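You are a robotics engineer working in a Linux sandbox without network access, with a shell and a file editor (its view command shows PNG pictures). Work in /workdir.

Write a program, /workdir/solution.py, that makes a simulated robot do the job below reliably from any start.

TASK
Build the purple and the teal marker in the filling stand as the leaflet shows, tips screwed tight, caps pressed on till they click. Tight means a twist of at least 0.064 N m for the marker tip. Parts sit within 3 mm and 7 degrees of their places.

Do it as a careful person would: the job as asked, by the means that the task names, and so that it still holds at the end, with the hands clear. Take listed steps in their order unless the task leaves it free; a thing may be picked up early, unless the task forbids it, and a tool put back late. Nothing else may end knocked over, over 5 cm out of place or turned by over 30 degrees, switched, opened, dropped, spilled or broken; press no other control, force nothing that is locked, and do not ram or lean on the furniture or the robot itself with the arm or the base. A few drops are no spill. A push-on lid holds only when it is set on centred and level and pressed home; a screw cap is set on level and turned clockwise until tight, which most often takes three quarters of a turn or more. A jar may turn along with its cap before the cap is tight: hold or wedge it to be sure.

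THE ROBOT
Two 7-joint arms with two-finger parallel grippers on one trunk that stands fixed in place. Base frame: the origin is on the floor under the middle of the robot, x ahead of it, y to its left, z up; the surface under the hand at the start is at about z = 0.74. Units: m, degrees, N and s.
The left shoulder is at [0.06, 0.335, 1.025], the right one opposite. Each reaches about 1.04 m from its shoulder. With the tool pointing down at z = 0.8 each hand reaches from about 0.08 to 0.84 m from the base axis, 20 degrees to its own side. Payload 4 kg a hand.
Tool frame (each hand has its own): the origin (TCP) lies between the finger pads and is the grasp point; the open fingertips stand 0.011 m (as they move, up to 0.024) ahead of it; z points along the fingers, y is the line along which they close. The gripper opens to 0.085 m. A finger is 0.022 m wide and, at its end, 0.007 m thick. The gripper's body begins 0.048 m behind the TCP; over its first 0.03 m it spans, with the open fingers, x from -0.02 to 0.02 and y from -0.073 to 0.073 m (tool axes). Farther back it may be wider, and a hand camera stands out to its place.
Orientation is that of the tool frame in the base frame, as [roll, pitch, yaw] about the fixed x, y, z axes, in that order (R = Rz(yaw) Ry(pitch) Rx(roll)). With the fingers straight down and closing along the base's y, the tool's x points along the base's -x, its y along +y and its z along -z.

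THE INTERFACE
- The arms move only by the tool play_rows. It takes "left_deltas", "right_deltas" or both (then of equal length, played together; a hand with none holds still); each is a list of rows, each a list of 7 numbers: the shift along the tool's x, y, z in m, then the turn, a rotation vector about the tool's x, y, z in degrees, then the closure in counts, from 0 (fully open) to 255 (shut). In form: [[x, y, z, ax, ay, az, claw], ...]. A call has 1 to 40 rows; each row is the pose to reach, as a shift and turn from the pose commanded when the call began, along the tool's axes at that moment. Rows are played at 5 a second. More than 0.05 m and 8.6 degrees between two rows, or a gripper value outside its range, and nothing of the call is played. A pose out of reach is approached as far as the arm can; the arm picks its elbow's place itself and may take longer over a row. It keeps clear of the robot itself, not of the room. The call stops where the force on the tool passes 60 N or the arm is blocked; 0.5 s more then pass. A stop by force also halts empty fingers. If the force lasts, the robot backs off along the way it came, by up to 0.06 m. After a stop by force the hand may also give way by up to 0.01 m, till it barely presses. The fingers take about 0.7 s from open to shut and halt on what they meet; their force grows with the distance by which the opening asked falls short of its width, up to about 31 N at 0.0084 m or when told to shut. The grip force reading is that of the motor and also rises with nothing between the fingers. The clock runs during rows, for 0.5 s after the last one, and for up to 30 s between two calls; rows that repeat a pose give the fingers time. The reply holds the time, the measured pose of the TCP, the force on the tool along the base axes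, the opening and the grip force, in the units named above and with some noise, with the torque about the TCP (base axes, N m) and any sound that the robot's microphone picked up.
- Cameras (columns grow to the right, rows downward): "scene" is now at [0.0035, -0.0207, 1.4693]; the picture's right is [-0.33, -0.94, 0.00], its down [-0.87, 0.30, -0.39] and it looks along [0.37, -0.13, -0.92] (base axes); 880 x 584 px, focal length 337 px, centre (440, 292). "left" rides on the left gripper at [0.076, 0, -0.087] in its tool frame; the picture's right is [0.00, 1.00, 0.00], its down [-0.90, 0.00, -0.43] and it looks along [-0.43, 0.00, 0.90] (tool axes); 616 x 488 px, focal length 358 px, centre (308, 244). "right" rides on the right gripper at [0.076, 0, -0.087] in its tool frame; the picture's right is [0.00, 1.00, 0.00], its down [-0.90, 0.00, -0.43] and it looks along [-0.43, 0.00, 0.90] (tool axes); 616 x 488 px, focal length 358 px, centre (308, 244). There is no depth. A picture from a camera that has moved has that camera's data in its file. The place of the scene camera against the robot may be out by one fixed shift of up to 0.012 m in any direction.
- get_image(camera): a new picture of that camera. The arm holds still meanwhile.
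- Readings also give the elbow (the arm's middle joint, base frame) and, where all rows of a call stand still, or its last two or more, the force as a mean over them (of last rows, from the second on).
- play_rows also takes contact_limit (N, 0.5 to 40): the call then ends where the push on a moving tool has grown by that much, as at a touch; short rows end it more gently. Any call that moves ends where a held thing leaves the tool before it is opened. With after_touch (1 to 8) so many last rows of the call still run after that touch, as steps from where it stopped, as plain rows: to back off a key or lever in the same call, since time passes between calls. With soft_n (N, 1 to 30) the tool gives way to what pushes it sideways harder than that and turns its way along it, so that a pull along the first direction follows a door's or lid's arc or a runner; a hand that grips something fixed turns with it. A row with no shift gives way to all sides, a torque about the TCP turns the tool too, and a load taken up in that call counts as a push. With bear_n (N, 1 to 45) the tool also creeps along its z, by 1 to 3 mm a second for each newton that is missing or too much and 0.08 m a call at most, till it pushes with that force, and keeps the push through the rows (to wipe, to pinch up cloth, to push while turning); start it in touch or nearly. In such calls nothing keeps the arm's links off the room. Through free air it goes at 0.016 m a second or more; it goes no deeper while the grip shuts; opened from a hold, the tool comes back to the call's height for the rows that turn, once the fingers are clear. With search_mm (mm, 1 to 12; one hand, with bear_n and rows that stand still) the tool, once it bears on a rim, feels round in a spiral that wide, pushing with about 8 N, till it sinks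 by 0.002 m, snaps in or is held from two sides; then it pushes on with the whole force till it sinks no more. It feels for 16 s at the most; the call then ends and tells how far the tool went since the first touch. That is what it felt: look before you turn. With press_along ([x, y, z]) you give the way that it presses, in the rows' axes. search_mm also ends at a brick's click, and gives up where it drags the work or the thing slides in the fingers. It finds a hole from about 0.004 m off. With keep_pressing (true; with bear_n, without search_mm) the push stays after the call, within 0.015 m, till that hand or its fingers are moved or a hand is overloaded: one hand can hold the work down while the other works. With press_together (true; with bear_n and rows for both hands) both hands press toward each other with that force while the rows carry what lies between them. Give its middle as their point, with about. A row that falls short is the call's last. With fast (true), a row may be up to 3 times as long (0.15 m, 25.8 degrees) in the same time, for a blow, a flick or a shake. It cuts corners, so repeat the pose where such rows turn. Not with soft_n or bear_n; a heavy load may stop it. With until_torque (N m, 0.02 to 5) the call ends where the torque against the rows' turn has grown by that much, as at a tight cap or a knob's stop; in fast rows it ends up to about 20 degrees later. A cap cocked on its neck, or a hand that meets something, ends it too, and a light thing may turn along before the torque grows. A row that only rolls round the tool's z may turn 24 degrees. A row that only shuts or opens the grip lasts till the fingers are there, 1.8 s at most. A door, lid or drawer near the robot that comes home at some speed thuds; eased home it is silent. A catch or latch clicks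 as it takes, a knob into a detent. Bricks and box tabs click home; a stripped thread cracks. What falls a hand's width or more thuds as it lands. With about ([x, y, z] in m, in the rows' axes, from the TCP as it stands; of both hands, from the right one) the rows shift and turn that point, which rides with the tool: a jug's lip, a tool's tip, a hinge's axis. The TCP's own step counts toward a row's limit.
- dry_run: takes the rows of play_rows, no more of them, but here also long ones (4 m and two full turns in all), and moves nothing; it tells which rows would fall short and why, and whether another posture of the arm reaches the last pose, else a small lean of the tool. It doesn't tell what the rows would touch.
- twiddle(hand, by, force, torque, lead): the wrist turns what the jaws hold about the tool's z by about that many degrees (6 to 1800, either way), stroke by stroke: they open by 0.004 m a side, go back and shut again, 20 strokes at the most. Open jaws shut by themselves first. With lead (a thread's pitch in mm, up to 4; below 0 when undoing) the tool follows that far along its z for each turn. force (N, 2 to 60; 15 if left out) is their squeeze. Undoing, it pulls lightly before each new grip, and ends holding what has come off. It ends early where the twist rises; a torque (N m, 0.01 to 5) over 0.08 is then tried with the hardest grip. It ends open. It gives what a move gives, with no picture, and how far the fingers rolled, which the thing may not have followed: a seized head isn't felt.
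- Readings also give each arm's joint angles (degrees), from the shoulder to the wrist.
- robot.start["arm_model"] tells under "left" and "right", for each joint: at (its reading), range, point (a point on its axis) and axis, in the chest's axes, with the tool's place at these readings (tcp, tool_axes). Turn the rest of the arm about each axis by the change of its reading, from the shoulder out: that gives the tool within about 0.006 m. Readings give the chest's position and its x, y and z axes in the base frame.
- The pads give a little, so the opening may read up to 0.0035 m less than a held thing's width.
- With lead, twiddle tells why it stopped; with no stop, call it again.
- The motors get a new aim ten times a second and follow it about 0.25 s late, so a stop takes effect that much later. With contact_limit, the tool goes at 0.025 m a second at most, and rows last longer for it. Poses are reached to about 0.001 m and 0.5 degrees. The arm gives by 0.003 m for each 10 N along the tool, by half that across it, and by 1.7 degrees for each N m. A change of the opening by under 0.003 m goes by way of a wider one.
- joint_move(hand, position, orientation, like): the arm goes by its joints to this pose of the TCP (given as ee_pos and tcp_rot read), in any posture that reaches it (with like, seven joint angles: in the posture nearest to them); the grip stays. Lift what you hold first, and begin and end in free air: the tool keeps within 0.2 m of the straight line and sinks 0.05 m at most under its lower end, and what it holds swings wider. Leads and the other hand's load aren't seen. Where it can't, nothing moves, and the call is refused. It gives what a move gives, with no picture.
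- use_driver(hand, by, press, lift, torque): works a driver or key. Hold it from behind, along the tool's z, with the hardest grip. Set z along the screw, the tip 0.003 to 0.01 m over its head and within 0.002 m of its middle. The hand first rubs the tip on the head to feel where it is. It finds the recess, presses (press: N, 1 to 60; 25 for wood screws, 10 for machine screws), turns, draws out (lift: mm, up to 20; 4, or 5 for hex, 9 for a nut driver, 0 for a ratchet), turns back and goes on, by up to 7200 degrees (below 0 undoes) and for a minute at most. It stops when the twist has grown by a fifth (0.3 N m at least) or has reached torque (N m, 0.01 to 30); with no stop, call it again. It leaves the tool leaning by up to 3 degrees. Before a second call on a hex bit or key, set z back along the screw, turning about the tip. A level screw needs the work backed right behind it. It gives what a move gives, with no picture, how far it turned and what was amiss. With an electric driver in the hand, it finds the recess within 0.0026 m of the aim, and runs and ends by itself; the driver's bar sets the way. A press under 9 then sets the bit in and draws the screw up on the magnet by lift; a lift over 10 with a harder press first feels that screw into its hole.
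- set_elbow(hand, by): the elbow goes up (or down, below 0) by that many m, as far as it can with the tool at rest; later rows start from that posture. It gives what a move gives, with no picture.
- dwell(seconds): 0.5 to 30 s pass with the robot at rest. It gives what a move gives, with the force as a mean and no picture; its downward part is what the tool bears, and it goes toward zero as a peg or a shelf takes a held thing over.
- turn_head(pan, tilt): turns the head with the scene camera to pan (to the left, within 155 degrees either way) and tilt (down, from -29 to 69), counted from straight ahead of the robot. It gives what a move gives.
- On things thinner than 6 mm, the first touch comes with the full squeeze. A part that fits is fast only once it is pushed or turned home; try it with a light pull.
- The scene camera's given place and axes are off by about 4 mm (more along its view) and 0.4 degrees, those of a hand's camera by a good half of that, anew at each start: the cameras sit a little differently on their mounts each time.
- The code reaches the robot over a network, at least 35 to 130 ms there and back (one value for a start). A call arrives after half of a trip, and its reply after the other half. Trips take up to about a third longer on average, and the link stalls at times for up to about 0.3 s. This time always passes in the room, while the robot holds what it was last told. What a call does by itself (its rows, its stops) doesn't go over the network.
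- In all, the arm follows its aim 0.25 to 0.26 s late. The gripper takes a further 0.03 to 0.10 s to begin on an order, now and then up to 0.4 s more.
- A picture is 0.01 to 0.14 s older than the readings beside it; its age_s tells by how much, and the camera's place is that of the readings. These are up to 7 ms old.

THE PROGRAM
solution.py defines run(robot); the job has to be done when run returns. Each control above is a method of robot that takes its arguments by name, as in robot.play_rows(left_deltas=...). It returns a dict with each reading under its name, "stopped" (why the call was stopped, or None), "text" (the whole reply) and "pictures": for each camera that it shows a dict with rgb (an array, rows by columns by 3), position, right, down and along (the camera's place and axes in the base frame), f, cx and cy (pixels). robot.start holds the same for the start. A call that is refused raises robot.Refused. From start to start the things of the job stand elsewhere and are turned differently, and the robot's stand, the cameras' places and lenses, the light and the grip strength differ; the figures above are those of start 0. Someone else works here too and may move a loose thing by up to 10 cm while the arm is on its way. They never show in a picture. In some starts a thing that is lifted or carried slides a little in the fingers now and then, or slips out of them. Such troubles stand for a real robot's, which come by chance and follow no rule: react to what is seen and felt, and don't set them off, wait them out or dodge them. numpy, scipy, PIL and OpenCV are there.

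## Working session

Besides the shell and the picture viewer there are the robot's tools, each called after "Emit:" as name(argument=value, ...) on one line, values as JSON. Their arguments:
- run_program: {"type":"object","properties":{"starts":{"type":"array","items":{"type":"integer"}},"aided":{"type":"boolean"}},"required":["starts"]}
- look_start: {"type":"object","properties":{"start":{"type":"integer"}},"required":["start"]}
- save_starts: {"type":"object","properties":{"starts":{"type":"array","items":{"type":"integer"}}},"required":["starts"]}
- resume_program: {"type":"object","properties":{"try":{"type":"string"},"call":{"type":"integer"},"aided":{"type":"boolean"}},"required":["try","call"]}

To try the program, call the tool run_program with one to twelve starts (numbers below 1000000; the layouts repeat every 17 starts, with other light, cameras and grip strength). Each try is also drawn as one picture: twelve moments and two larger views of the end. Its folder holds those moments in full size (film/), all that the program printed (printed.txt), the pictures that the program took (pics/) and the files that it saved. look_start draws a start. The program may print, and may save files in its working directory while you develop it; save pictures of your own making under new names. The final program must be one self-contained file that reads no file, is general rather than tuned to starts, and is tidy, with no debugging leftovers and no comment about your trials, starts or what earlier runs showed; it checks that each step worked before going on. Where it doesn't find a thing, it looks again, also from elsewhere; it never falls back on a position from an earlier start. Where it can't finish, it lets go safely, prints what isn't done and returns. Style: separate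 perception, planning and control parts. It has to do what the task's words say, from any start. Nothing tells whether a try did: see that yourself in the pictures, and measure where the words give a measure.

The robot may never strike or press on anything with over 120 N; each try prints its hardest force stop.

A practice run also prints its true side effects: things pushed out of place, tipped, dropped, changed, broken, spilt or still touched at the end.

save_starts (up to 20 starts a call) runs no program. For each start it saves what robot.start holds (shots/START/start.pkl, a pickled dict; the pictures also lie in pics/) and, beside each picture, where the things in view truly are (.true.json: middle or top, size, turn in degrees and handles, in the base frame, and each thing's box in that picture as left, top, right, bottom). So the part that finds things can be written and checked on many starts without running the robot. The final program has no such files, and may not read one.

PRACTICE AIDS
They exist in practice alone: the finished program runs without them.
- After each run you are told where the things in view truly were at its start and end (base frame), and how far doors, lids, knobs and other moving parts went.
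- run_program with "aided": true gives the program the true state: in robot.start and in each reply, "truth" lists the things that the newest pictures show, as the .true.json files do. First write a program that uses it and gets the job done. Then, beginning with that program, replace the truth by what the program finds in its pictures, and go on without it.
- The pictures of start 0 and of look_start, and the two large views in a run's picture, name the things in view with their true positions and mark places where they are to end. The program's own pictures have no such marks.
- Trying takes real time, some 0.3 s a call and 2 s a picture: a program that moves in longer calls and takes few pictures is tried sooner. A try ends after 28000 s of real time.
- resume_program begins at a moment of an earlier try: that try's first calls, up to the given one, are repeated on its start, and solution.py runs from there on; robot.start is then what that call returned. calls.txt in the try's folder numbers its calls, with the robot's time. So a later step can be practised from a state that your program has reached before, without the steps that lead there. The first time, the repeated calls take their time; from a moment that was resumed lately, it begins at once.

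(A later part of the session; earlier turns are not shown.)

```bash
cd /workdir; ls; wc -l src/*
```

```text
__pycache__
dev
pics
runs
shots
solution.py
src
start0
work
  116 src/10_geometry.py
  215 src/20_models.py
  144 src/30_pictures.py
  244 src/31_fitting.py
  159 src/32_finding.py
  128 src/33_checking.py
  196 src/41_paths.py
  184 src/42_planning.py
  130 src/50_arm.py
  358 src/60_job.py
 1874 total
```

```bash
cd /workdir; cat src/10_geometry.py src/20_models.py src/30_pictures.py
```

```text
"""Builds the purple and the teal marker in the filling stand.

The file has five parts: geometry, models of the things and of the hand, perception (what is
where), planning (how to take, carry and set it), and control (the arms and the job itself).
Poses are 4 x 4 matrices in the base frame; lengths are in metres and angles in degrees.
"""
import itertools
from contextlib import suppress
from dataclasses import dataclass, replace
from functools import cached_property

import cv2
import numpy as np
from scipy.ndimage import median_filter
from scipy.optimize import least_squares
from scipy.spatial.transform import Rotation

# ======================================================================================
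# Geometry
# ======================================================================================

UP = np.array([0.0, 0.0, 1.0])
POINTING_DOWN = np.diag([-1.0, 1.0, -1.0, 1.0])


def unit(vector):
    return vector / max(np.linalg.norm(vector), 1e-12)


def cross(a, b):
    return np.array([a[1] * b[2] - a[2] * b[1], a[2] * b[0] - a[0] * b[2], a[0] * b[1] - a[1] * b[0]])


def wrap(angle):
    return (angle + 180.0) % 360.0 - 180.0


def angle_about(axis, first, second):
    """The angle from one vector to another, about an axis square to both."""
    return np.degrees(np.arctan2(cross(first, second) @ axis, first @ second))


def shift(x=0.0, y=0.0, z=0.0):
    pose = np.eye(4)
    pose[:3, 3] = x, y, z
    return pose


def turn(x=0.0, y=0.0, z=0.0):
    """The turn by a rotation vector."""
    pose = np.eye(4)
    pose[:3, :3] = cv2.Rodrigues(np.radians([x, y, z]))[0]
    return pose


def swing(start, end):
    """The shortest turn that takes one unit vector to another."""
    axis = cross(start, end)
    return turn(*unit(axis) * np.degrees(np.arctan2(np.linalg.norm(axis), start @ end)))


def inverse(pose):
    result = np.eye(4)
    result[:3, :3] = pose[:3, :3].T
    result[:3, 3] = -pose[:3, 3] @ pose[:3, :3]
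    return result


def transform(pose, points):
    return np.asarray(points) @ pose[:3, :3].T + pose[:3, 3]


def placed(pose, position):
    """The same orientation at another position."""
    result = pose.copy()
    result[:3, 3] = position
    return result


def raised(pose, height):
    return shift(z=height) @ pose


def turn_vector(pose):
    return Rotation.from_matrix(pose[:3, :3]).as_rotvec(degrees=True)


def gap(first, second):
    """The distance and the angle between two poses."""
    step = inverse(first) @ second
    return np.linalg.norm(step[:3, 3]), np.linalg.norm(turn_vector(step))


def blend(first, second, share):
    step = inverse(first) @ second
    return first @ shift(*step[:3, 3] * share) @ turn(*turn_vector(step) * share)


def heading(vector):
    return np.degrees(np.arctan2(vector[1], vector[0]))


def box(xs, ys, zs):
    return np.array(list(itertools.product(xs, ys, zs)), float)


def lathe(*profile, sides=32):
    """The corners of a body of revolution about z, from (radius, height) pairs."""
    angles = np.arange(sides) * 2 * np.pi / sides
    return np.array([[r * np.cos(a), r * np.sin(a), z] for r, z in profile for a in angles])


def lattice(xs, ys, zs, spacing):
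    """Points that fill a box."""
    ticks = [np.linspace(a, b, int(np.ceil(abs(b - a) / spacing)) + 1) for a, b in (xs, ys, zs)]
    return np.stack(np.meshgrid(*ticks), -1).reshape(-1, 3)


# ======================================================================================
# Models of the things and of the hand
# ======================================================================================

COLOURS = ("purple", "teal")
NOMINAL_TABLE = 0.74


def other_colour(colour):
    return COLOURS[1 - COLOURS.index(colour)]


@dataclass(frozen=True, eq=False)
class Kind:
    """A kind of part. Its frame lies in the middle of its foot, with z along its axis.
    Heights in the marker count from the stand's top."""
    name: str
    width: float
    length: float
    mouth: float       # height of the rim that its foot has to pass
    landing: float     # height of its foot where it comes to rest when set in
    seat: float        # height of its foot in the finished marker
    guard: float       # how low the fingertips may go there
    front: float       # how near to its foot the fingers take it
    waist: float       # where they take it only to lay it elsewhere
    spins: tuple       # turns about its axis that make no difference
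    pieces: tuple      # convex pieces: (corners, whether the piece has the marker's colour)


ANY_SPIN = tuple(range(0, 360, 15))
BARREL = Kind(
    "barrel", width=0.021, length=0.086, mouth=0.0, landing=-0.030, seat=-0.030, guard=0.003,
    front=0.036, waist=0.040, spins=(0, 90, 180, 270), pieces=(
        (np.vstack([box((-half, half), (-half, half), (z,)) for half, z in
                    ((0.0093, 0.0), (0.0105, 0.0012), (0.0104, 0.0757))]), True),
        (lathe((0.0084, 0.0757), (0.0084, 0.085), (0.0077, 0.086)), True)))
CARTRIDGE = Kind(
    "cartridge", width=0.012, length=0.088, mouth=0.056, landing=-0.018, seat=-0.018, guard=0.059,
    front=0.062, waist=0.044, spins=ANY_SPIN, pieces=(
        (lathe((0.0043, 0.0), (0.00605, 0.0018), (0.00605, 0.0024)), False),
        (lathe((0.00605, 0.0024), (0.00605, 0.080)), True),
        (lathe((0.00605, 0.080), (0.00605, 0.0863), (0.0043, 0.088)), False)))
TIP = Kind(
    "tip", width=0.0233, length=0.055, mouth=0.056, landing=0.052, seat=0.0463, guard=0.049,
    front=0.005, waist=0.014, spins=ANY_SPIN, pieces=(
        (lathe((0.01165, 0.0), (0.01165, 0.027), (0.0102, 0.0284)), True),
        (lathe((0.008, 0.0284), (0.008, 0.038), (0.0045, 0.046)), False),
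        (lathe((0.0025, 0.046), (0.0025, 0.054), sides=12), True)))
CAP = Kind(
    "cap", width=0.0226, length=0.033, mouth=0.082, landing=0.0745, seat=0.0745, guard=0.076,
    front=0.007, waist=0.016, spins=ANY_SPIN, pieces=(
        (lathe((0.0113, 0.0), (0.0113, 0.0318)), True),
        (lathe((0.0113, 0.0318), (0.0103, 0.033)), True)))
THREAD_PITCH = 0.002
BUILD_ORDER = (BARREL, CARTRIDGE, TIP, CAP)

# The stand's frame lies in the middle of its top, with x from the purple to the teal socket.
STAND_SIZE = (0.150, 0.075, 0.038)
SOCKET_X = {"purple": -0.040, "teal": 0.040}
PATCHES = {colour: box((x - 0.016, x + 0.016), (-0.034, -0.017), (0.0004,))
           for colour, x in SOCKET_X.items()}
BLOCK_HEIGHT = 0.028
BLOCK_FLOOR = 0.006
LEAFLET_SLOPE = 1.5


@dataclass(frozen=True, eq=False)
class Part:
    kind: Kind
    colour: str
    pose: np.ndarray
    bare: tuple = (0.0, 1.0)    # the stretch of its axis that no other thing covers

    def __str__(self):
        return f"{self.colour} {self.kind.name}"

    @property
    def key(self):
        return self.kind, self.colour

    def at(self, pose):
        return replace(self, pose=pose)

    def pieces(self):
        """The convex pieces that show: (corners in the base frame, colour, whether they have it)."""
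        pieces = []
        for corners, coloured in self.kind.pieces:
            heights = np.minimum(np.maximum(corners[:, 2], self.bare[0]), self.bare[1])
            if np.ptp(heights) > 0.001:
                pieces.append((transform(self.pose, np.c_[corners[:, :2], heights]),
                               self.colour, coloured))
        return pieces

    def corners(self):
        return transform(self.pose, np.vstack([corners for corners, _ in self.kind.pieces]))

    def solids(self):
        return [self.corners()]

    def middle(self):
        return transform(self.pose, UP * self.kind.length / 2)

    def lying(self):
        return abs(self.pose[2, 2]) < 0.7


def stacked(parts):
    """The parts of a marker, each cut down to what shows of it."""
    result = []
    for index, part in enumerate(parts):
        sunk = part.kind.mouth - part.kind.seat if part.kind in (BARREL, CARTRIDGE) else 0.0
        covers = [(inverse(part.pose) @ above.pose)[2, 3]
                  for above in parts[index + 1:] if above.kind in (TIP, CAP)]
        result.append(replace(part, bare=(sunk, min(covers, default=1.0))))
    return result


@dataclass(frozen=True, eq=False)
class Stand:
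    pose: np.ndarray
    built: tuple = ()           # the parts that stand in it, with poses in its own frame

    def at(self, pose):
        return replace(self, pose=pose)

    def marker(self, colour):
        return [part.at(self.pose @ part.pose) for part in self.built if part.colour == colour]

    def with_marker(self, colour, parts):
        return replace(self, built=(
            *(part for part in self.built if part.colour != colour),
            *(part.at(inverse(self.pose) @ part.pose) for part in stacked(parts))))

    def seat(self, kind, colour):
        """A part as it sits in the finished marker."""
        barrel = self.marker(colour)[:1] if kind is not BARREL else []
        base = barrel[0].pose if barrel else self.pose @ shift(x=SOCKET_X[colour], z=BARREL.seat)
        return Part(kind, colour, base @ shift(z=kind.seat - BARREL.seat))

    def height_of(self, part):
        return part.pose[2, 3] - self.pose[2, 3]

    def parts(self):
        return [part for colour in COLOURS for part in self.marker(colour)]

    def pieces(self):
        return ([(transform(self.pose, PATCHES[colour]), colour, True) for colour in COLOURS]
                + [piece for part in self.parts() for piece in part.pieces()])

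    def solids(self):
        x, y, z = STAND_SIZE
        body = transform(self.pose, box((-x / 2, x / 2), (-y / 2, y / 2), (-z, 0.0)))
        return [body] + [part.corners() for part in self.parts()]

    def middle(self):
        return self.pose[:3, 3]


@dataclass
class Scene:
    """What is known about the table."""
    table: float
    clutter: np.ndarray         # how high unknown things may stand over the table
    stand: Stand | None
    loose: dict                 # the parts that lie about, by (kind, colour)

    def things(self, without=None):
        stands = [self.stand] if self.stand else []
        return stands + [part for key, part in self.loose.items() if key != without]


FULL_OPENING = 0.0853
PAD_HALF_WIDTH = 0.011
CAMERA_IN_TOOL = np.array([0.076, 0.0, -0.087])
CAMERA_AXIS = np.array([-0.431, 0.0, 0.902])
WRIST_BEHIND_TCP = 0.31


def fingertip_reach(opening):
    """How far the fingertips stand ahead of the TCP."""
    return np.sqrt(0.0575 ** 2 - (opening / 2 - 0.0057) ** 2) - 0.033


def finger_boxes(opening):
    """The pads and their links, as (x, y, z) ranges in the tool frame."""
    tip, inner = fingertip_reach(opening), opening / 2
    one_side = [((-0.011, 0.011), (inner, inner + 0.007), (tip - 0.018, tip)),
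                ((-0.011, 0.011), (inner, inner + 0.013), (tip - 0.038, tip - 0.018)),
                ((-0.019, 0.019), (inner, inner + 0.021), (tip - 0.046, tip - 0.037)),
                ((-0.019, 0.019), (inner, inner + 0.033), (-0.048, tip - 0.045)),
                ((-0.020, 0.020), (0.006, 0.073), (-0.078, -0.048))]
    return one_side + [(xs, (-ys[1], -ys[0]), zs) for xs, ys, zs in one_side]


def fingertips(opening):
    """The front corners of the pads, in the tool frame."""
    return box((-PAD_HALF_WIDTH, PAD_HALF_WIDTH), (-opening / 2, opening / 2),
               (fingertip_reach(opening),))


HAND_BODY = np.vstack([
    lattice((-0.038, 0.038), (-0.066, 0.066), (-0.100, -0.076), 0.012),
    lattice((0.055, 0.097), (-0.020, 0.020), (-0.108, -0.066), 0.010),
    lattice((-0.078, -0.035), (-0.022, 0.022), (-0.125, -0.085), 0.012),
    lattice((0.040, 0.088), (-0.048, 0.048), (-0.178, -0.132), 0.016),
    lathe(*[(0.047, -z) for z in np.arange(0.10, 0.37, 0.02)], sides=16)])


def hand_points(opening):
    """Points all over the hand and the wrist, in the tool frame."""
    fingers = [lattice(*ranges, 0.006 if ranges[0][1] < 0.015 else 0.011)
               for ranges in finger_boxes(opening)]
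    return np.vstack(fingers + [HAND_BODY])


# ======================================================================================
# Perception: pictures
# ======================================================================================

TABLE_CHROMA = np.array([0.09, 0.0])    # what the table is white-balanced to
COLOUR_THRESHOLD = 0.28


def chroma(rgb):
    """Green against magenta and red against blue, whatever the brightness."""
    r, g, b = np.moveaxis(np.log(rgb + 6), -1, 0)
    return np.stack([g - (r + b) / 2, r - b], -1)


def colour_score(rgb, colour):
    """About 0.6 on a part of that colour and under 0.2 on anything else."""
    r, g, b = np.moveaxis(rgb, -1, 0)
    if colour == "teal":
        excess = np.minimum(g, 1.1 * b) - r
    else:
        excess = 1.1 * (np.minimum(b, 1.6 * r) - g - np.maximum(r - b, 0))
    return excess / (np.maximum(np.maximum(r, g), b) + 10)


def hull(pixels):
    return cv2.convexHull(pixels.astype(np.float32))[:, 0]


def fill(image, polygon, value):
    cv2.fillConvexPoly(image, np.round(polygon * 16).astype(np.int32), value, shift=4)


def disc(radius):
    return cv2.getStructuringElement(cv2.MORPH_ELLIPSE, (2 * radius + 1,) * 2)


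def grown(mask, radius):
    return cv2.dilate(mask.astype(np.uint8), disc(radius)) > 0


def outside_by(polygon, pixels):
    """How far each pixel lies outside a convex polygon; below zero inside."""
    sides = np.roll(polygon, -1, 0) - polygon
    normals = np.c_[sides[:, 1], -sides[:, 0]] / (np.linalg.norm(sides, axis=1)[:, None] + 1e-9)
    return (pixels @ normals.T - np.sum(normals * polygon, 1)).max(1)


class Camera:
    """What is learnt about a hand camera: its colour cast and how it sits on its mount."""

    def __init__(self, picture, tool):
        pose = shift(*picture["position"])
        pose[:3, :3] = np.column_stack([picture[axis] for axis in ("right", "down", "along")])
        self.mount = inverse(tool) @ pose
        self.mount[:3, :3] = Rotation.from_matrix(self.mount[:3, :3]).as_matrix()
        self.gains = np.ones(3, np.float32)
        self.edge_bias = 0.3
        self.calibrated = False
        view = View(picture, self, tool)
        pixels = view.project(lattice((0.25, 0.75), (-0.4, 0.4), (NOMINAL_TABLE,) * 2, 0.01))
        upper = view.contains(pixels) & (pixels[:, 1] < view.centre[1] + 40)
        green, red = np.median(chroma(view.sample(pixels[None, upper])[0]), 0) - TABLE_CHROMA
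        self.gains = np.exp([-red / 2, -green, red / 2]).astype(np.float32)


class View:
    """One picture, with the pose, the opening and the load of the hand that took it."""

    def __init__(self, picture, camera, tool, opening=FULL_OPENING, load=None):
        self.camera, self.tool, self.opening, self.load = camera, tool, opening, load
        self.rgb = np.asarray(picture["rgb"], np.float32) * camera.gains
        self.size = np.array(self.rgb.shape[1::-1])
        self.focal = picture["f"]
        self.centre = np.array([picture["cx"], picture["cy"]]) - 0.5

    @property
    def pose(self):
        return self.tool @ self.camera.mount

    def holds(self, thing):
        return bool(self.load) and isinstance(thing, Part) and thing.key == self.load.key

    def distance(self, point):
        return np.linalg.norm(point - self.pose[:3, 3])

    def project(self, points):
        local = transform(inverse(self.pose), points)
        return self.centre + self.focal * local[..., :2] / np.maximum(local[..., 2:], 0.02)

    def at_height(self, pixel, height):
        """Where the ray through a pixel meets a level plane."""
        ray = self.pose[:3, :3] @ np.append((pixel - self.centre) / self.focal, 1.0)
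        return self.pose[:3, 3] + ray * (height - self.pose[2, 3]) / min(ray[2], -0.05)

    def contains(self, pixels, margin=3):
        return np.all((pixels >= margin) & (pixels <= self.size - 1 - margin), axis=-1)

    def sample(self, pixels, image=None):
        pixels = pixels.astype(np.float32)
        return cv2.remap(self.rgb if image is None else image, pixels[..., 0], pixels[..., 1],
                         cv2.INTER_LINEAR, borderMode=cv2.BORDER_REPLICATE)

    @cached_property
    def fingers(self):
        """The pixels that the hand and its load may cover."""
        solids = [box(*ranges) for ranges in finger_boxes(self.opening)]
        if self.load:
            solids += self.load.solids()
        mask = np.zeros(self.rgb.shape[:2], np.uint8)
        for corners in solids:
            fill(mask, hull(self.project(transform(self.tool, corners))), 1)
        return grown(mask, 6)

    @cached_property
    def colours(self):
        smooth = cv2.GaussianBlur(self.rgb, (0, 0), 0.7)
        return {colour: colour_score(smooth, colour) > COLOUR_THRESHOLD for colour in COLOURS}

    @cached_property
    def contours(self):
        """For each pixel, a vector of length up to one that tells how clear an edge runs through
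        it. Its angle is twice that of the edge's normal."""
        smooth = cv2.GaussianBlur(self.rgb, (0, 0), 0.8)
        slopes = (cv2.Sobel(smooth, -1, 1, 0) + 1j * cv2.Sobel(smooth, -1, 0, 1)) / (smooth + 40)
        doubled = np.sum(slopes ** 2, -1) / (np.sum(np.abs(slopes) ** 2, -1) + 0.8 ** 2)
        return np.dstack([doubled.real, doubled.imag]).astype(np.float32)

    @cached_property
    def tint(self):
        return chroma(cv2.GaussianBlur(self.rgb, (0, 0), 1.2)) - TABLE_CHROMA

    @cached_property
    def table(self):
        """The pixels that show bare table."""
        other = np.any(np.abs(self.tint) > (0.04, 0.28), axis=-1) | self.fingers
        return grown(~grown(other, 4), 4)

    @cached_property
    def wood(self):
        """The pixels that show a wooden block or board."""
        other = (self.tint[..., 1] < 0.35) | (self.tint[..., 0] > 0.1) | self.fingers
        return grown(~grown(other, 4), 4)
```

```bash
cd /workdir; cat src/31_fitting.py src/32_finding.py src/33_checking.py
```

```text
# ======================================================================================
# Perception: fitting the models to pictures
# ======================================================================================

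class Silhouette:
    """A convex piece of a thing as one view shows it."""

    def __init__(self, view, thing, corners, colour, coloured):
        pixels = view.project(corners)
        order = cv2.convexHull(pixels.astype(np.float32), returnPoints=False)[:, 0]
        self.thing, self.colour, self.coloured = thing, colour, coloured
        self.corners, self.polygon = corners[order], pixels[order]
        self.distance = view.distance(corners.mean(0))

    def near(self, low, high):
        return np.all(self.polygon.max(0) > low) and np.all(self.polygon.min(0) < high)

    def outline(self, spacing=2.5):
        """Points along the outline, and the outward directions there in the picture."""
        sides = np.roll(self.polygon, -1, 0) - self.polygon
        lengths = np.linalg.norm(sides, axis=1) + 1e-9
        ends = np.cumsum(lengths)
        marks = np.arange(spacing / 2, ends[-1], max(spacing, ends[-1] / 150))
        side = np.searchsorted(ends, marks)
        share = (1 - (ends[side] - marks) / lengths[side])[:, None]
        points = (1 - share) * self.corners[side] + share * np.roll(self.corners, -1, 0)[side]
        return points, np.c_[sides[side, 1], -sides[side, 0]] / lengths[side, None]


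def silhouettes(view, things):
    """The pieces of the things, from far to near."""
    pieces = [Silhouette(view, thing, *piece) for thing in things for piece in thing.pieces()]
    return sorted(pieces, key=lambda piece: -piece.distance)


def find_edges(view, pixels, normals, colour, reach):
    """Looks along each normal for the place where the colour ends, to a fraction of a pixel.
    Returns the distances to those places and whether each one was found."""
    offsets = np.arange(-reach - 3, reach + 3.01, 0.5)
    profiles = view.sample(pixels[:, None] + offsets[None, :, None] * normals[:, None])
    score = np.clip(colour_score(profiles, colour), 0, 0.6)
    drop = (score[:, :-12] + score[:, 2:-10] + score[:, 4:-8]
            - score[:, 8:-4] - score[:, 10:-2] - score[:, 12:])
    best = np.argmax(drop - 0.3 * np.abs(offsets[6:-6]) / reach, 1)
    row = np.arange(len(pixels))
    window = profiles[row[:, None], best[:, None] + np.arange(13)]
    inner, outer = window[:, :3].mean(1), window[:, -3:].mean(1)
    found = ((colour_score(inner, colour) > COLOUR_THRESHOLD + 0.03)
             & (colour_score(outer, colour) < COLOUR_THRESHOLD - 0.03) & (drop[row, best] > 0.55))
    contrast = inner - outer
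    cover = (np.einsum("nkc,nc->nk", window - outer[:, None], contrast)
             / (np.sum(contrast ** 2, 1)[:, None] + 1e-6))
    return offsets[best + 6] + (np.clip(cover[:, 2:11], -0.1, 1.1).sum(1) - 4.5) / 2, found


def find_contours(view, pixels, normals, reach):
    """Like find_edges, but for the sharpest change of any kind: a glancing view of a glossy part
    shows reflections in place of its colour."""
    offsets = np.arange(-reach - 1, reach + 1.01, 0.5)
    along = np.array([-1.0, 0.0, 1.0])[:, None, None, None] * (normals[:, ::-1] * [1, -1])[:, None]
    profiles = np.log(40 + np.mean([
        view.sample(pixels[:, None] + offsets[None, :, None] * normals[:, None] + step)
        for step in along], 0))
    change = np.linalg.norm(profiles[:, 3:] - profiles[:, :-3], axis=-1)
    middles = offsets[:-3] + 0.75
    best = 1 + np.argmax((change * (1 - 0.4 * np.abs(middles) / reach))[:, 1:-1], 1)
    before, peak, after = change[np.arange(len(pixels))[:, None], best[:, None] + (-1, 0, 1)].T
    fraction = np.clip((after - before) / np.maximum(4 * peak - 2 * (before + after), 1e-6), -1, 1)
    return middles[best] + fraction / 2, (peak > 0.1) & (peak >= np.maximum(before, after) - 0.01)


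def outlines(view, things, others, sharp):
    """For each piece of the things: the points of its outline that the view can show, and the
    directions there that lead out of the colour. Plain pieces count only against a colour,
    unless any sharp edge will do."""
    pieces = silhouettes(view, [*things, *others])
    for piece in pieces:
        if piece.thing not in things or not piece.near(0, view.size):
            continue
        points, normals = piece.outline()
        pixels = view.project(points)
        clear = view.contains(pixels, 5)
        if not view.holds(piece.thing):
            clear[clear] = ~view.fingers[tuple(np.round(pixels[clear]).astype(int).T[::-1])]
        on_colour = np.zeros(len(points), bool)
        for other in pieces:
            if other is piece or not other.near(pixels.min(0) - 3, pixels.max(0) + 3):
                continue
            outside = outside_by(other.polygon, pixels + 1.5 * normals)
            same = other.coloured and other.colour == piece.colour
            if same and not piece.coloured and other.distance > piece.distance:
                on_colour |= outside < -1.5
            elif other.distance < piece.distance or (same and not sharp):
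                clear &= outside > 1.5
        if not piece.coloured:
            clear, normals = clear & (on_colour | sharp), -normals
        if clear.any():
            yield piece, points[clear], normals[clear]


class Edges:
    """The edges of some things in one view, paired with points of their models."""

    def __init__(self, view, things, others, reach, sharp):
        self.view, self.sharp, self.expected, self.groups = view, sharp, 0, []
        for piece, points, normals in outlines(view, things, others, sharp):
            pixels = view.project(points)
            offsets, found = (find_contours(view, pixels, normals, reach) if sharp
                              else find_edges(view, pixels, normals, piece.colour, reach))
            self.expected += len(points)
            self.groups.append((things.index(piece.thing),
                                transform(inverse(piece.thing.pose), points[found]),
                                (pixels + offsets[:, None] * normals)[found], normals[found]))

    def errors(self, things):
        return np.concatenate([np.zeros(0)] + [
            np.sum((self.view.project(transform(things[index].pose, points)) - pixels) * normals, 1)
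            for index, points, pixels, normals in self.groups
        ]) - (0.0 if self.sharp else self.view.camera.edge_bias)


@dataclass
class Fit:
    things: list
    matched: np.ndarray     # for each view, how many edge points lie on the fitted outline
    expected: np.ndarray    # and how many should

    @property
    def thing(self):
        return self.things[-1]

    def share(self):
        return self.matched.sum() / max(self.expected.sum(), 30)

    def good(self):
        return self.share() >= 0.5


def fit_edges(model, count, views, others=(), reaches=(8, 4, 2), sharp=(), start=0.0):
    """Fits model(values) -> things to the views. The values count in standard deviations.
    Each round looks so many pixels far: first for where the colour ends, then for sharp edges."""
    def residuals(trial):
        things = model(trial)
        errors = np.concatenate([edge.errors(things) for edge in edges])
        return np.r_[np.sign(errors) * slack * np.sqrt(np.log1p((errors / slack) ** 2)), trial]

    values = np.zeros(count) + start
    for index, reach in enumerate((*reaches, *sharp)):
        edges = [Edges(view, model(values), others, reach, index >= len(reaches)) for view in views]
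        slack = reach / 4
        values = least_squares(residuals, values, method="lm", max_nfev=30 * count, ftol=1e-4).x
    things = model(values)
    return Fit(things, np.array([np.sum(np.abs(edge.errors(things)) < 1.0) for edge in edges]),
               np.array([edge.expected for edge in edges]))


def nudge(frame, values, spread):
    """A small motion along and about the axes of a frame, as a motion in the base frame."""
    amounts = values * np.array(spread)
    return frame @ shift(*amounts[:3]) @ turn(*amounts[3:]) @ inverse(frame)


def refine(thing, views, others, spread, frame=None, **options):
    """Fits one thing. The spread tells how far it may be off along and about the frame's axes."""
    frame = shift(*thing.middle()) if frame is None else frame
    return fit_edges(lambda values: [thing.at(nudge(frame, values, spread) @ thing.pose)],
                     6, views, others, **options)


ON_THE_LEVEL = (0.01, 0.01, 0.0, 0.0, 0.0, 10.0)


def refine_resting(part, views, others, **options):
    """Fits a part that stays on its floor. An upright round one has no turn to be seen."""
    turns = part.lying() or part.kind is BARREL
    return refine(part, views, others, (*ON_THE_LEVEL[:5], ON_THE_LEVEL[5] * turns), **options)


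class Overlap:
    """How well one view shows a thing's pieces of a colour where they should be."""
    COLOURED, PLAIN, HIDDEN = 1, 2, 3

    def __init__(self, view, thing, colour, others=()):
        pieces = silhouettes(view, [thing, *others])
        own = [piece for piece in pieces if piece.thing is thing and piece.colour == colour]
        pixels = np.vstack([piece.polygon for piece in own])
        low = np.maximum(pixels.min(0).astype(int) - 8, 0)
        high = np.minimum(pixels.max(0).astype(int) + 10, view.size)
        self.area = self.score = self.filled = self.on_table = 0.0
        self.seen = False
        if np.any(high - low < 10):
            return
        window = np.s_[low[1]:high[1], low[0]:high[0]]
        labels = np.zeros((high - low)[::-1], np.uint8)
        explained = np.zeros_like(labels)
        for piece in pieces:
            if piece in own:
                fill(labels, piece.polygon - low, self.COLOURED if piece.coloured else self.PLAIN)
            elif piece.near(low, high):
                fill(labels, piece.polygon - low, self.HIDDEN)
                fill(explained, piece.polygon - low, int(piece.coloured and piece.colour == colour))
        labels[(explained > 0) & (labels == self.COLOURED)] = self.HIDDEN
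        labels[view.fingers[window]] = self.HIDDEN
        inside, plain, hidden = (labels == k for k in (self.COLOURED, self.PLAIN, self.HIDDEN))
        body = inside | plain
        self.area = inside.sum()
        whole = max(cv2.contourArea(piece.polygon.astype(np.float32)) for piece in own)
        self.seen = body.sum() > max(0.4 * whole, 60)
        if not self.seen:
            return
        coloured, table = view.colours[colour][window], view.table[window]
        around = grown(body, 8) & ~body
        hits = np.sum(inside & coloured) + np.sum(plain & ~coloured & ~table)
        self.filled = hits / body.sum()
        self.score = hits / (body.sum() + np.sum(coloured & around & ~grown(hidden, 2)))
        self.on_table = np.mean(table[around])
        self.centroid = np.argwhere(inside if inside.any() else body).mean(0)[::-1] + low


def agreement(thing, colour, views, others=()):
    """The overlap score over all views that see the thing, from 0 to 1, with the worst quarter
    left out (something may stand in front). It takes two views."""
    overlaps = [Overlap(view, thing, colour, others) for view in views]
    scores = sorted(overlap.score for overlap in overlaps if overlap.seen)
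    return np.mean(scores[len(scores) // 4:]) if len(scores) > 1 else 0.0


def calibrate(camera, stand, views, others, known_height):
    """Finds how the camera sits on its mount from views of the stand's two patches."""
    def model(values):
        camera.mount = start @ nudge(np.eye(4), values[6:12], (0.003,) * 3 + (0.3,) * 3)
        camera.edge_bias = 0.3 + 0.1 * values[12]
        spread = (0.01, 0.01, 0.0 if known_height else 0.003, 0.0, 0.0, 5.0)
        return [stand.at(nudge(shift(*stand.middle()), values[:6], spread) @ stand.pose)]

    start = camera.mount
    fit = fit_edges(model, 13, views, others, reaches=(12, 6, 3, 2))
    seen = fit.expected > 30
    camera.calibrated = bool(seen.sum() > 2 and np.all(fit.matched[seen] > fit.expected[seen] / 2))
    if not camera.calibrated:
        camera.mount = start
    return fit.thing


# ======================================================================================
# Perception: finding the things
# ======================================================================================

def blobs(view, colour, ignored=False):
    """The patches of a colour: middle, area, and direction of the long axis, in pixels."""
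    mask = (view.colours[colour] & ~(view.fingers | ignored)).astype(np.uint8)
    count, labels, stats, middles = cv2.connectedComponentsWithStats(mask)
    for label in range(1, count):
        left, top, width, height, area = stats[label]
        if area >= 40:
            spots = np.argwhere(labels[top:top + height, left:left + width] == label)[:, ::-1]
            yield middles[label], area, np.linalg.eigh(np.cov(spots.T))[1][:, 1]


def find_stand(views, table, built):
    """The stand with what is built in it, by its two patches. None if it is not seen."""
    top = table + STAND_SIZE[2]
    guesses = []
    for view in views:
        spots = [[view.at_height(middle, top) for middle, _, _ in blobs(view, colour)]
                 for colour in COLOURS]
        for purple, teal in itertools.product(*spots):
            if abs(np.linalg.norm(teal - purple) - 0.08) < 0.012:
                pose = shift(*(purple + teal) / 2) @ turn(z=heading(teal - purple))
                guesses.append(Stand(pose @ shift(y=-PATCHES["teal"][:, 1].mean()), built))

    def score(stand):
        return min(agreement(stand, colour, views) for colour in COLOURS)

    fitted = [refine(stand, views, (), ON_THE_LEVEL).thing
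              for stand in sorted(guesses, key=score, reverse=True)[:3]]
    best = max(fitted, key=score, default=None)
    return best if best and score(best) > 0.5 else None


def resting_parts(kind, colour, floor, direction):
    """The ways in which a part can rest on a level surface; lying, it points along a heading."""
    if kind is CARTRIDGE:
        yield Part(kind, colour, shift(z=floor + BLOCK_FLOOR), (BLOCK_HEIGHT - BLOCK_FLOOR, 1.0))
    else:
        yield Part(kind, colour, shift(z=floor))
    for way in (direction, direction + 180):
        yield Part(kind, colour, shift(z=floor + kind.width / 2) @ turn(z=way) @ turn(y=90))


def guess_parts(view, kind, colour, floor, others):
    """Parts that would explain a patch of colour in one view."""
    for middle, area, axis in blobs(view, colour):
        spot = view.at_height(middle, floor + kind.width / 2)
        direction = heading(view.at_height(middle + axis, spot[2]) - spot)
        if not (WORK_AREA[0] < spot[0] < WORK_AREA[1] and WORK_AREA[2] < spot[1] < WORK_AREA[3]):
            continue
        for part in resting_parts(kind, colour, floor, direction):
            body = next(corners for corners, _, coloured in part.pieces() if coloured).mean(0)
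            part = part.at(shift(*view.at_height(middle, body[2]) - body) @ part.pose)
            overlap = Overlap(view, part, colour, others)
            if overlap.seen and 0.5 * overlap.area < area < 1.7 * overlap.area:
                error = view.at_height(middle, body[2]) - view.at_height(overlap.centroid, body[2])
                yield part.at(shift(*error) @ part.pose)


def find_parts(wanted, views, floors, others):
    """Finds as many of the wanted (kind, colour) as it can, each at most once."""
    candidates = []
    for (kind, colour), floor in itertools.product(wanted, floors):
        guesses = []
        for view in views:
            for part in guess_parts(view, kind, colour, floor, others):
                if not any(np.linalg.norm(part.middle() - other.middle()) < 0.003
                           and part.pose[:3, 2] @ other.pose[:3, 2] > 0.99 for other in guesses):
                    guesses.append(part)
        guesses.sort(key=lambda part: -agreement(part, colour, views, others))
        candidates += [refine_resting(part, views, others, reaches=(6, 3)).thing
                       for part in guesses[:4]]

    def score(part):
        rivals = [other for other in found.values() if other.key != part.key]
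        known = [*others, *rivals]
        on_sheet = floors[0] + 0.008 > part.corners()[:, 2].min() and max(
            Overlap(view, part, part.colour, known).on_table for view in views) < 0.15
        taken = any(np.linalg.norm(part.middle() - other.middle()) < 0.015 for other in rivals)
        return 0.0 if on_sheet or taken else agreement(part, part.colour, views, known)

    # The clearest part is settled first; a second round judges each in the light of all others.
    found = {}
    for _ in range(2):
        remaining = candidates
        while remaining:
            scores = [score(part) for part in remaining]
            best = remaining[int(np.argmax(scores))]
            found.pop(best.key, None)
            if max(scores) > 0.6:
                found[best.key] = best
            remaining = [part for part in remaining if part.key != best.key]
    return found


WORK_AREA = (0.15, 1.0, -0.55, 0.60)
NEAR_EDGE = 0.30     # nothing tall stands between the robot and this x
FAR_PART = 0.70      # the leaflet stands beyond this x
TALL = 0.6
CELL = 0.0025
GRID = (round((WORK_AREA[1] - WORK_AREA[0]) / CELL), round((WORK_AREA[3] - WORK_AREA[2]) / CELL))


def cells(points):
    """The (row, column) of the height maps that each point lies over, as fractions."""
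    return (np.asarray(points)[..., :2] - (WORK_AREA[0], WORK_AREA[2])) / CELL


def cell_under(points):
    """The index into the height maps for each point."""
    return tuple(np.clip(np.round(cells(points)).astype(int), 0, np.subtract(GRID, 1)).T)


def footprint(corners):
    mask = np.zeros(GRID, np.uint8)
    fill(mask, hull(cells(corners)[:, ::-1]), 1)
    return mask > 0


def behind_leaflet(heights):
    """How far each cell lies behind the foot of the leaflet, which leans at the table's far side."""
    inward = heights[:round((FAR_PART - WORK_AREA[0]) / CELL):-1]
    depths = 1 + np.cumsum(np.where(inward > 0.002, 1, -2), axis=0).argmax(0)
    return CELL * (np.arange(-GRID[0], 0)[:, None] + median_filter(depths, 61, mode="nearest"))


def map_clutter(views, table, known):
    """How high the things that are not known may stand. A place is free where some view sees bare
    table through it, or low wooden things below it. What no view clears counts as tall."""
    def plan_of(view, mask, level):
        lens = np.array([[view.focal, 0, view.centre[0]], [0, view.focal, view.centre[1]], [0, 0, 1]])
        plane = np.array([[0, CELL, WORK_AREA[0]], [CELL, 0, WORK_AREA[2]],
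                          [0, 0, table + level], [0, 0, 1]])
        return cv2.warpPerspective(mask.view(np.uint8), lens @ (inverse(view.pose) @ plane)[:3],
                                   GRID[::-1], flags=cv2.INTER_NEAREST | cv2.WARP_INVERSE_MAP)

    heights, mirrors = np.full(GRID, TALL, np.float32), np.zeros(GRID, np.float32)
    for level in np.arange(0.15, -0.001, -0.005):
        low = level < BLOCK_HEIGHT
        free = sum(plan_of(view, view.table if low else view.table | view.wood, level)
                   for view in views) > 0
        heights[free] = level
        if level < 0.05:
            # The sides of a shiny thing mirror the table, so only its top fails to clear.
            looks = sum(plan_of(view, ~view.fingers, level) for view in views)
            mirrors = np.maximum(mirrors, (level + 0.005) * (~free & (looks > 1)), dtype=np.float32)
    behind = behind_leaflet(heights)
    heights = np.maximum(heights, mirrors * (behind < -0.035))
    heights[behind >= 0] = 0.005 + LEAFLET_SLOPE * behind[behind >= 0]
    before_table = heights[:round((NEAR_EDGE - WORK_AREA[0]) / CELL)]
    np.minimum(before_table, 0.05, out=before_table)
    for corners in (corners for thing in known for corners in thing.solids()):
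        heights[grown(footprint(corners), 3)] = 0.0
    return cv2.morphologyEx(heights, cv2.MORPH_OPEN, np.ones((3, 3), np.uint8))


# ======================================================================================
# Perception: keeping track of the things
# ======================================================================================

def is_missing(thing, colour, view, others):
    overlap = Overlap(view, thing, colour, others)
    return overlap.seen and overlap.filled < 0.3


def scene_changed(scene, view, near):
    """Whether a view shows that a thing has left its place or come close to a point."""
    things = scene.things()
    if any(is_missing(scene.stand, colour, view, scene.loose.values()) for colour in COLOURS) or any(
            is_missing(part, part.colour, view, scene.things(key))
            for key, part in scene.loose.items()):
        return True
    known = np.zeros(view.rgb.shape[:2], np.uint8)
    for piece in silhouettes(view, things):
        fill(known, piece.polygon, 1)
    for colour in COLOURS:
        for middle, area, _ in blobs(view, colour, ignored=grown(known, 8)):
            spot = view.at_height(middle, scene.table + 0.015)
            size = area * (view.distance(spot) / view.focal) ** 2
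            if (size > 0.01 ** 2 and np.linalg.norm((spot - near)[:2]) < 0.15
                    and scene.clutter[cell_under(spot)] == 0):
                return True
    return False


def track_resting(part, views, others):
    """The exact pose of a loose part. None if the last view doesn't show it near its place."""
    fit = refine_resting(part, views, others, reaches=(12, 6, 3), sharp=(3, 2))
    overlap = Overlap(views[-1], fit.thing, part.colour, others)
    there = overlap.score > 0.7 or fit.good() and (overlap.filled > 0.25 or not overlap.seen)
    return fit.thing if there else None


def between_pads(held):
    """A part's pose in the tool frame once the pads have centred it and turned it square."""
    axis = unit(held.pose[:3, 2] * [1, 0, 1])
    across = np.array([0.0, np.copysign(1.0, held.pose[1, 1]), 0.0])
    pose = np.eye(4)
    pose[:3, :3] = np.column_stack([cross(across, axis), across, axis])
    return Part(*held.key, placed(pose, held.middle() * [1, 0, 1] - axis * held.kind.length / 2))


def outline_support(view, part, shifts):
    """How much of a held part's outline lies on edges, with its colour inside, for each shift.
    Each end counts as much as the two sides."""
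    pieces, points, normals = zip(*outlines(view, [part], (), sharp=True))
    coloured = np.repeat([piece.coloured for piece in pieces], [len(own) for own in points])
    pixels, normals = view.project(np.vstack(points) + shifts[:, None]), np.vstack(normals)
    edges, doubled = view.sample(pixels, view.contours), (normals @ (1, 1j)) ** 2
    clear = np.maximum(edges[..., 0] * doubled.real + edges[..., 1] * doubled.imag, 0)
    inside, outside = (view.sample(pixels + reach * normals, view.colours[part.colour].view(np.uint8))
                       for reach in (-3, 3))
    facing = 1 + np.round(0.9 * normals[:, 1]).astype(int)
    return (clear + 0.3 * coloured * (1.0 * inside - outside)) @ (1 / np.bincount(facing)[facing]) / 3


def displacement(first, second):
    """How far the corners of a part lie apart in two poses, on average."""
    return np.linalg.norm(first.corners() - second.corners(), axis=1).mean()


def track_held(view):
    """The pose of the hand's load in the tool frame. It can slide and turn between the pads; the
    less it has to have moved to fit the view, the better. None if it is not seen there."""
    pads = view.tool @ shift(z=0.012)
    part = view.load.at(view.tool @ view.load.pose)

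    def moved(amounts):
        return part.at(nudge(pads, amounts, 1.0) @ part.pose)

    def merit(trial):
        return (outline_support(view, trial, np.zeros((1, 3)))[0]
                - 0.05 * np.log1p(displacement(part, trial) / 0.001))

    def fitted(amounts):
        play = 0.0002 + displacement(part, moved(amounts)) / 6
        spread = np.array([play, 0.0003, play, 0.2, 600 * play, 0.2]) + np.abs(amounts) / 3
        return refine(part, [view], (), spread, frame=pads, reaches=(), sharp=(3, 2, 1.5),
                      start=amounts / spread)

    shifts = lattice((-0.012, 0.012), (0.0, 0.0), (-0.012, 0.018), 0.0006)
    guesses = []
    for angle in range(-30, 31, 2):
        supports = outline_support(view, moved(np.r_[0, 0, 0, 0, angle, 0]), shifts @ pads[:3, :3].T)
        guesses.append(np.r_[shifts[np.argmax(supports)], 0, angle, 0])
    guesses.sort(key=lambda amounts: -merit(moved(amounts)))
    fit = max(map(fitted, [np.zeros(6), *guesses[:6]]),
              key=lambda trial: merit(trial.thing) + trial.share() / 2)
    track_held.info = merit(part), merit(fit.thing), fit.matched / fit.expected
    return part.at(inverse(view.tool) @ fit.thing.pose) if fit.good() else None


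def fit_marker(stand, colour, views, others, top_spread=0.0):
    """Fits the stand, the play of one marker in its socket, and the height of its top part.
    Returns the stand and the fit."""
    def model(values):
        motion = nudge(shift(*stand.middle()), values[:6], ON_THE_LEVEL)
        play = shift(*values[6:8] * 0.0003)
        parts = [part.at(play @ motion @ part.pose) for part in stand.marker(colour)]
        parts[-1:] = [part.at(raised(part.pose, values[8] * top_spread)) for part in parts[-1:]]
        return [rest.at(motion @ rest.pose), *stacked(parts)]

    rest = stand.with_marker(colour, [])
    fit = fit_edges(model, 9, views, others, reaches=(10, 5), sharp=(3, 2))
    return fit.things[0].with_marker(colour, fit.things[1:]), fit


def measure_top(stand, colour, views, others):
    """The stand with the top part of one marker at the height where the views show it.
    None if that part is not on the marker."""
    def lifted(height):
        *below, top = stand.marker(colour)
        pose = raised(stand.seat(top.kind, colour).pose, height)
        return stand.with_marker(colour, [*below, top.at(pose)])

    def score(trial):
        return np.mean([Overlap(view, trial, colour, others).score for view in views])

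    guess = max(map(lifted, np.arange(0.0, 0.021, 0.002)), key=score)
    stand, fit = fit_marker(guess, colour, views, others, top_spread=0.003)
    bare = stand.with_marker(colour, stand.marker(colour)[:-1])
    return stand if fit.good() and score(stand) > max(score(bare), 0.6) else None
```

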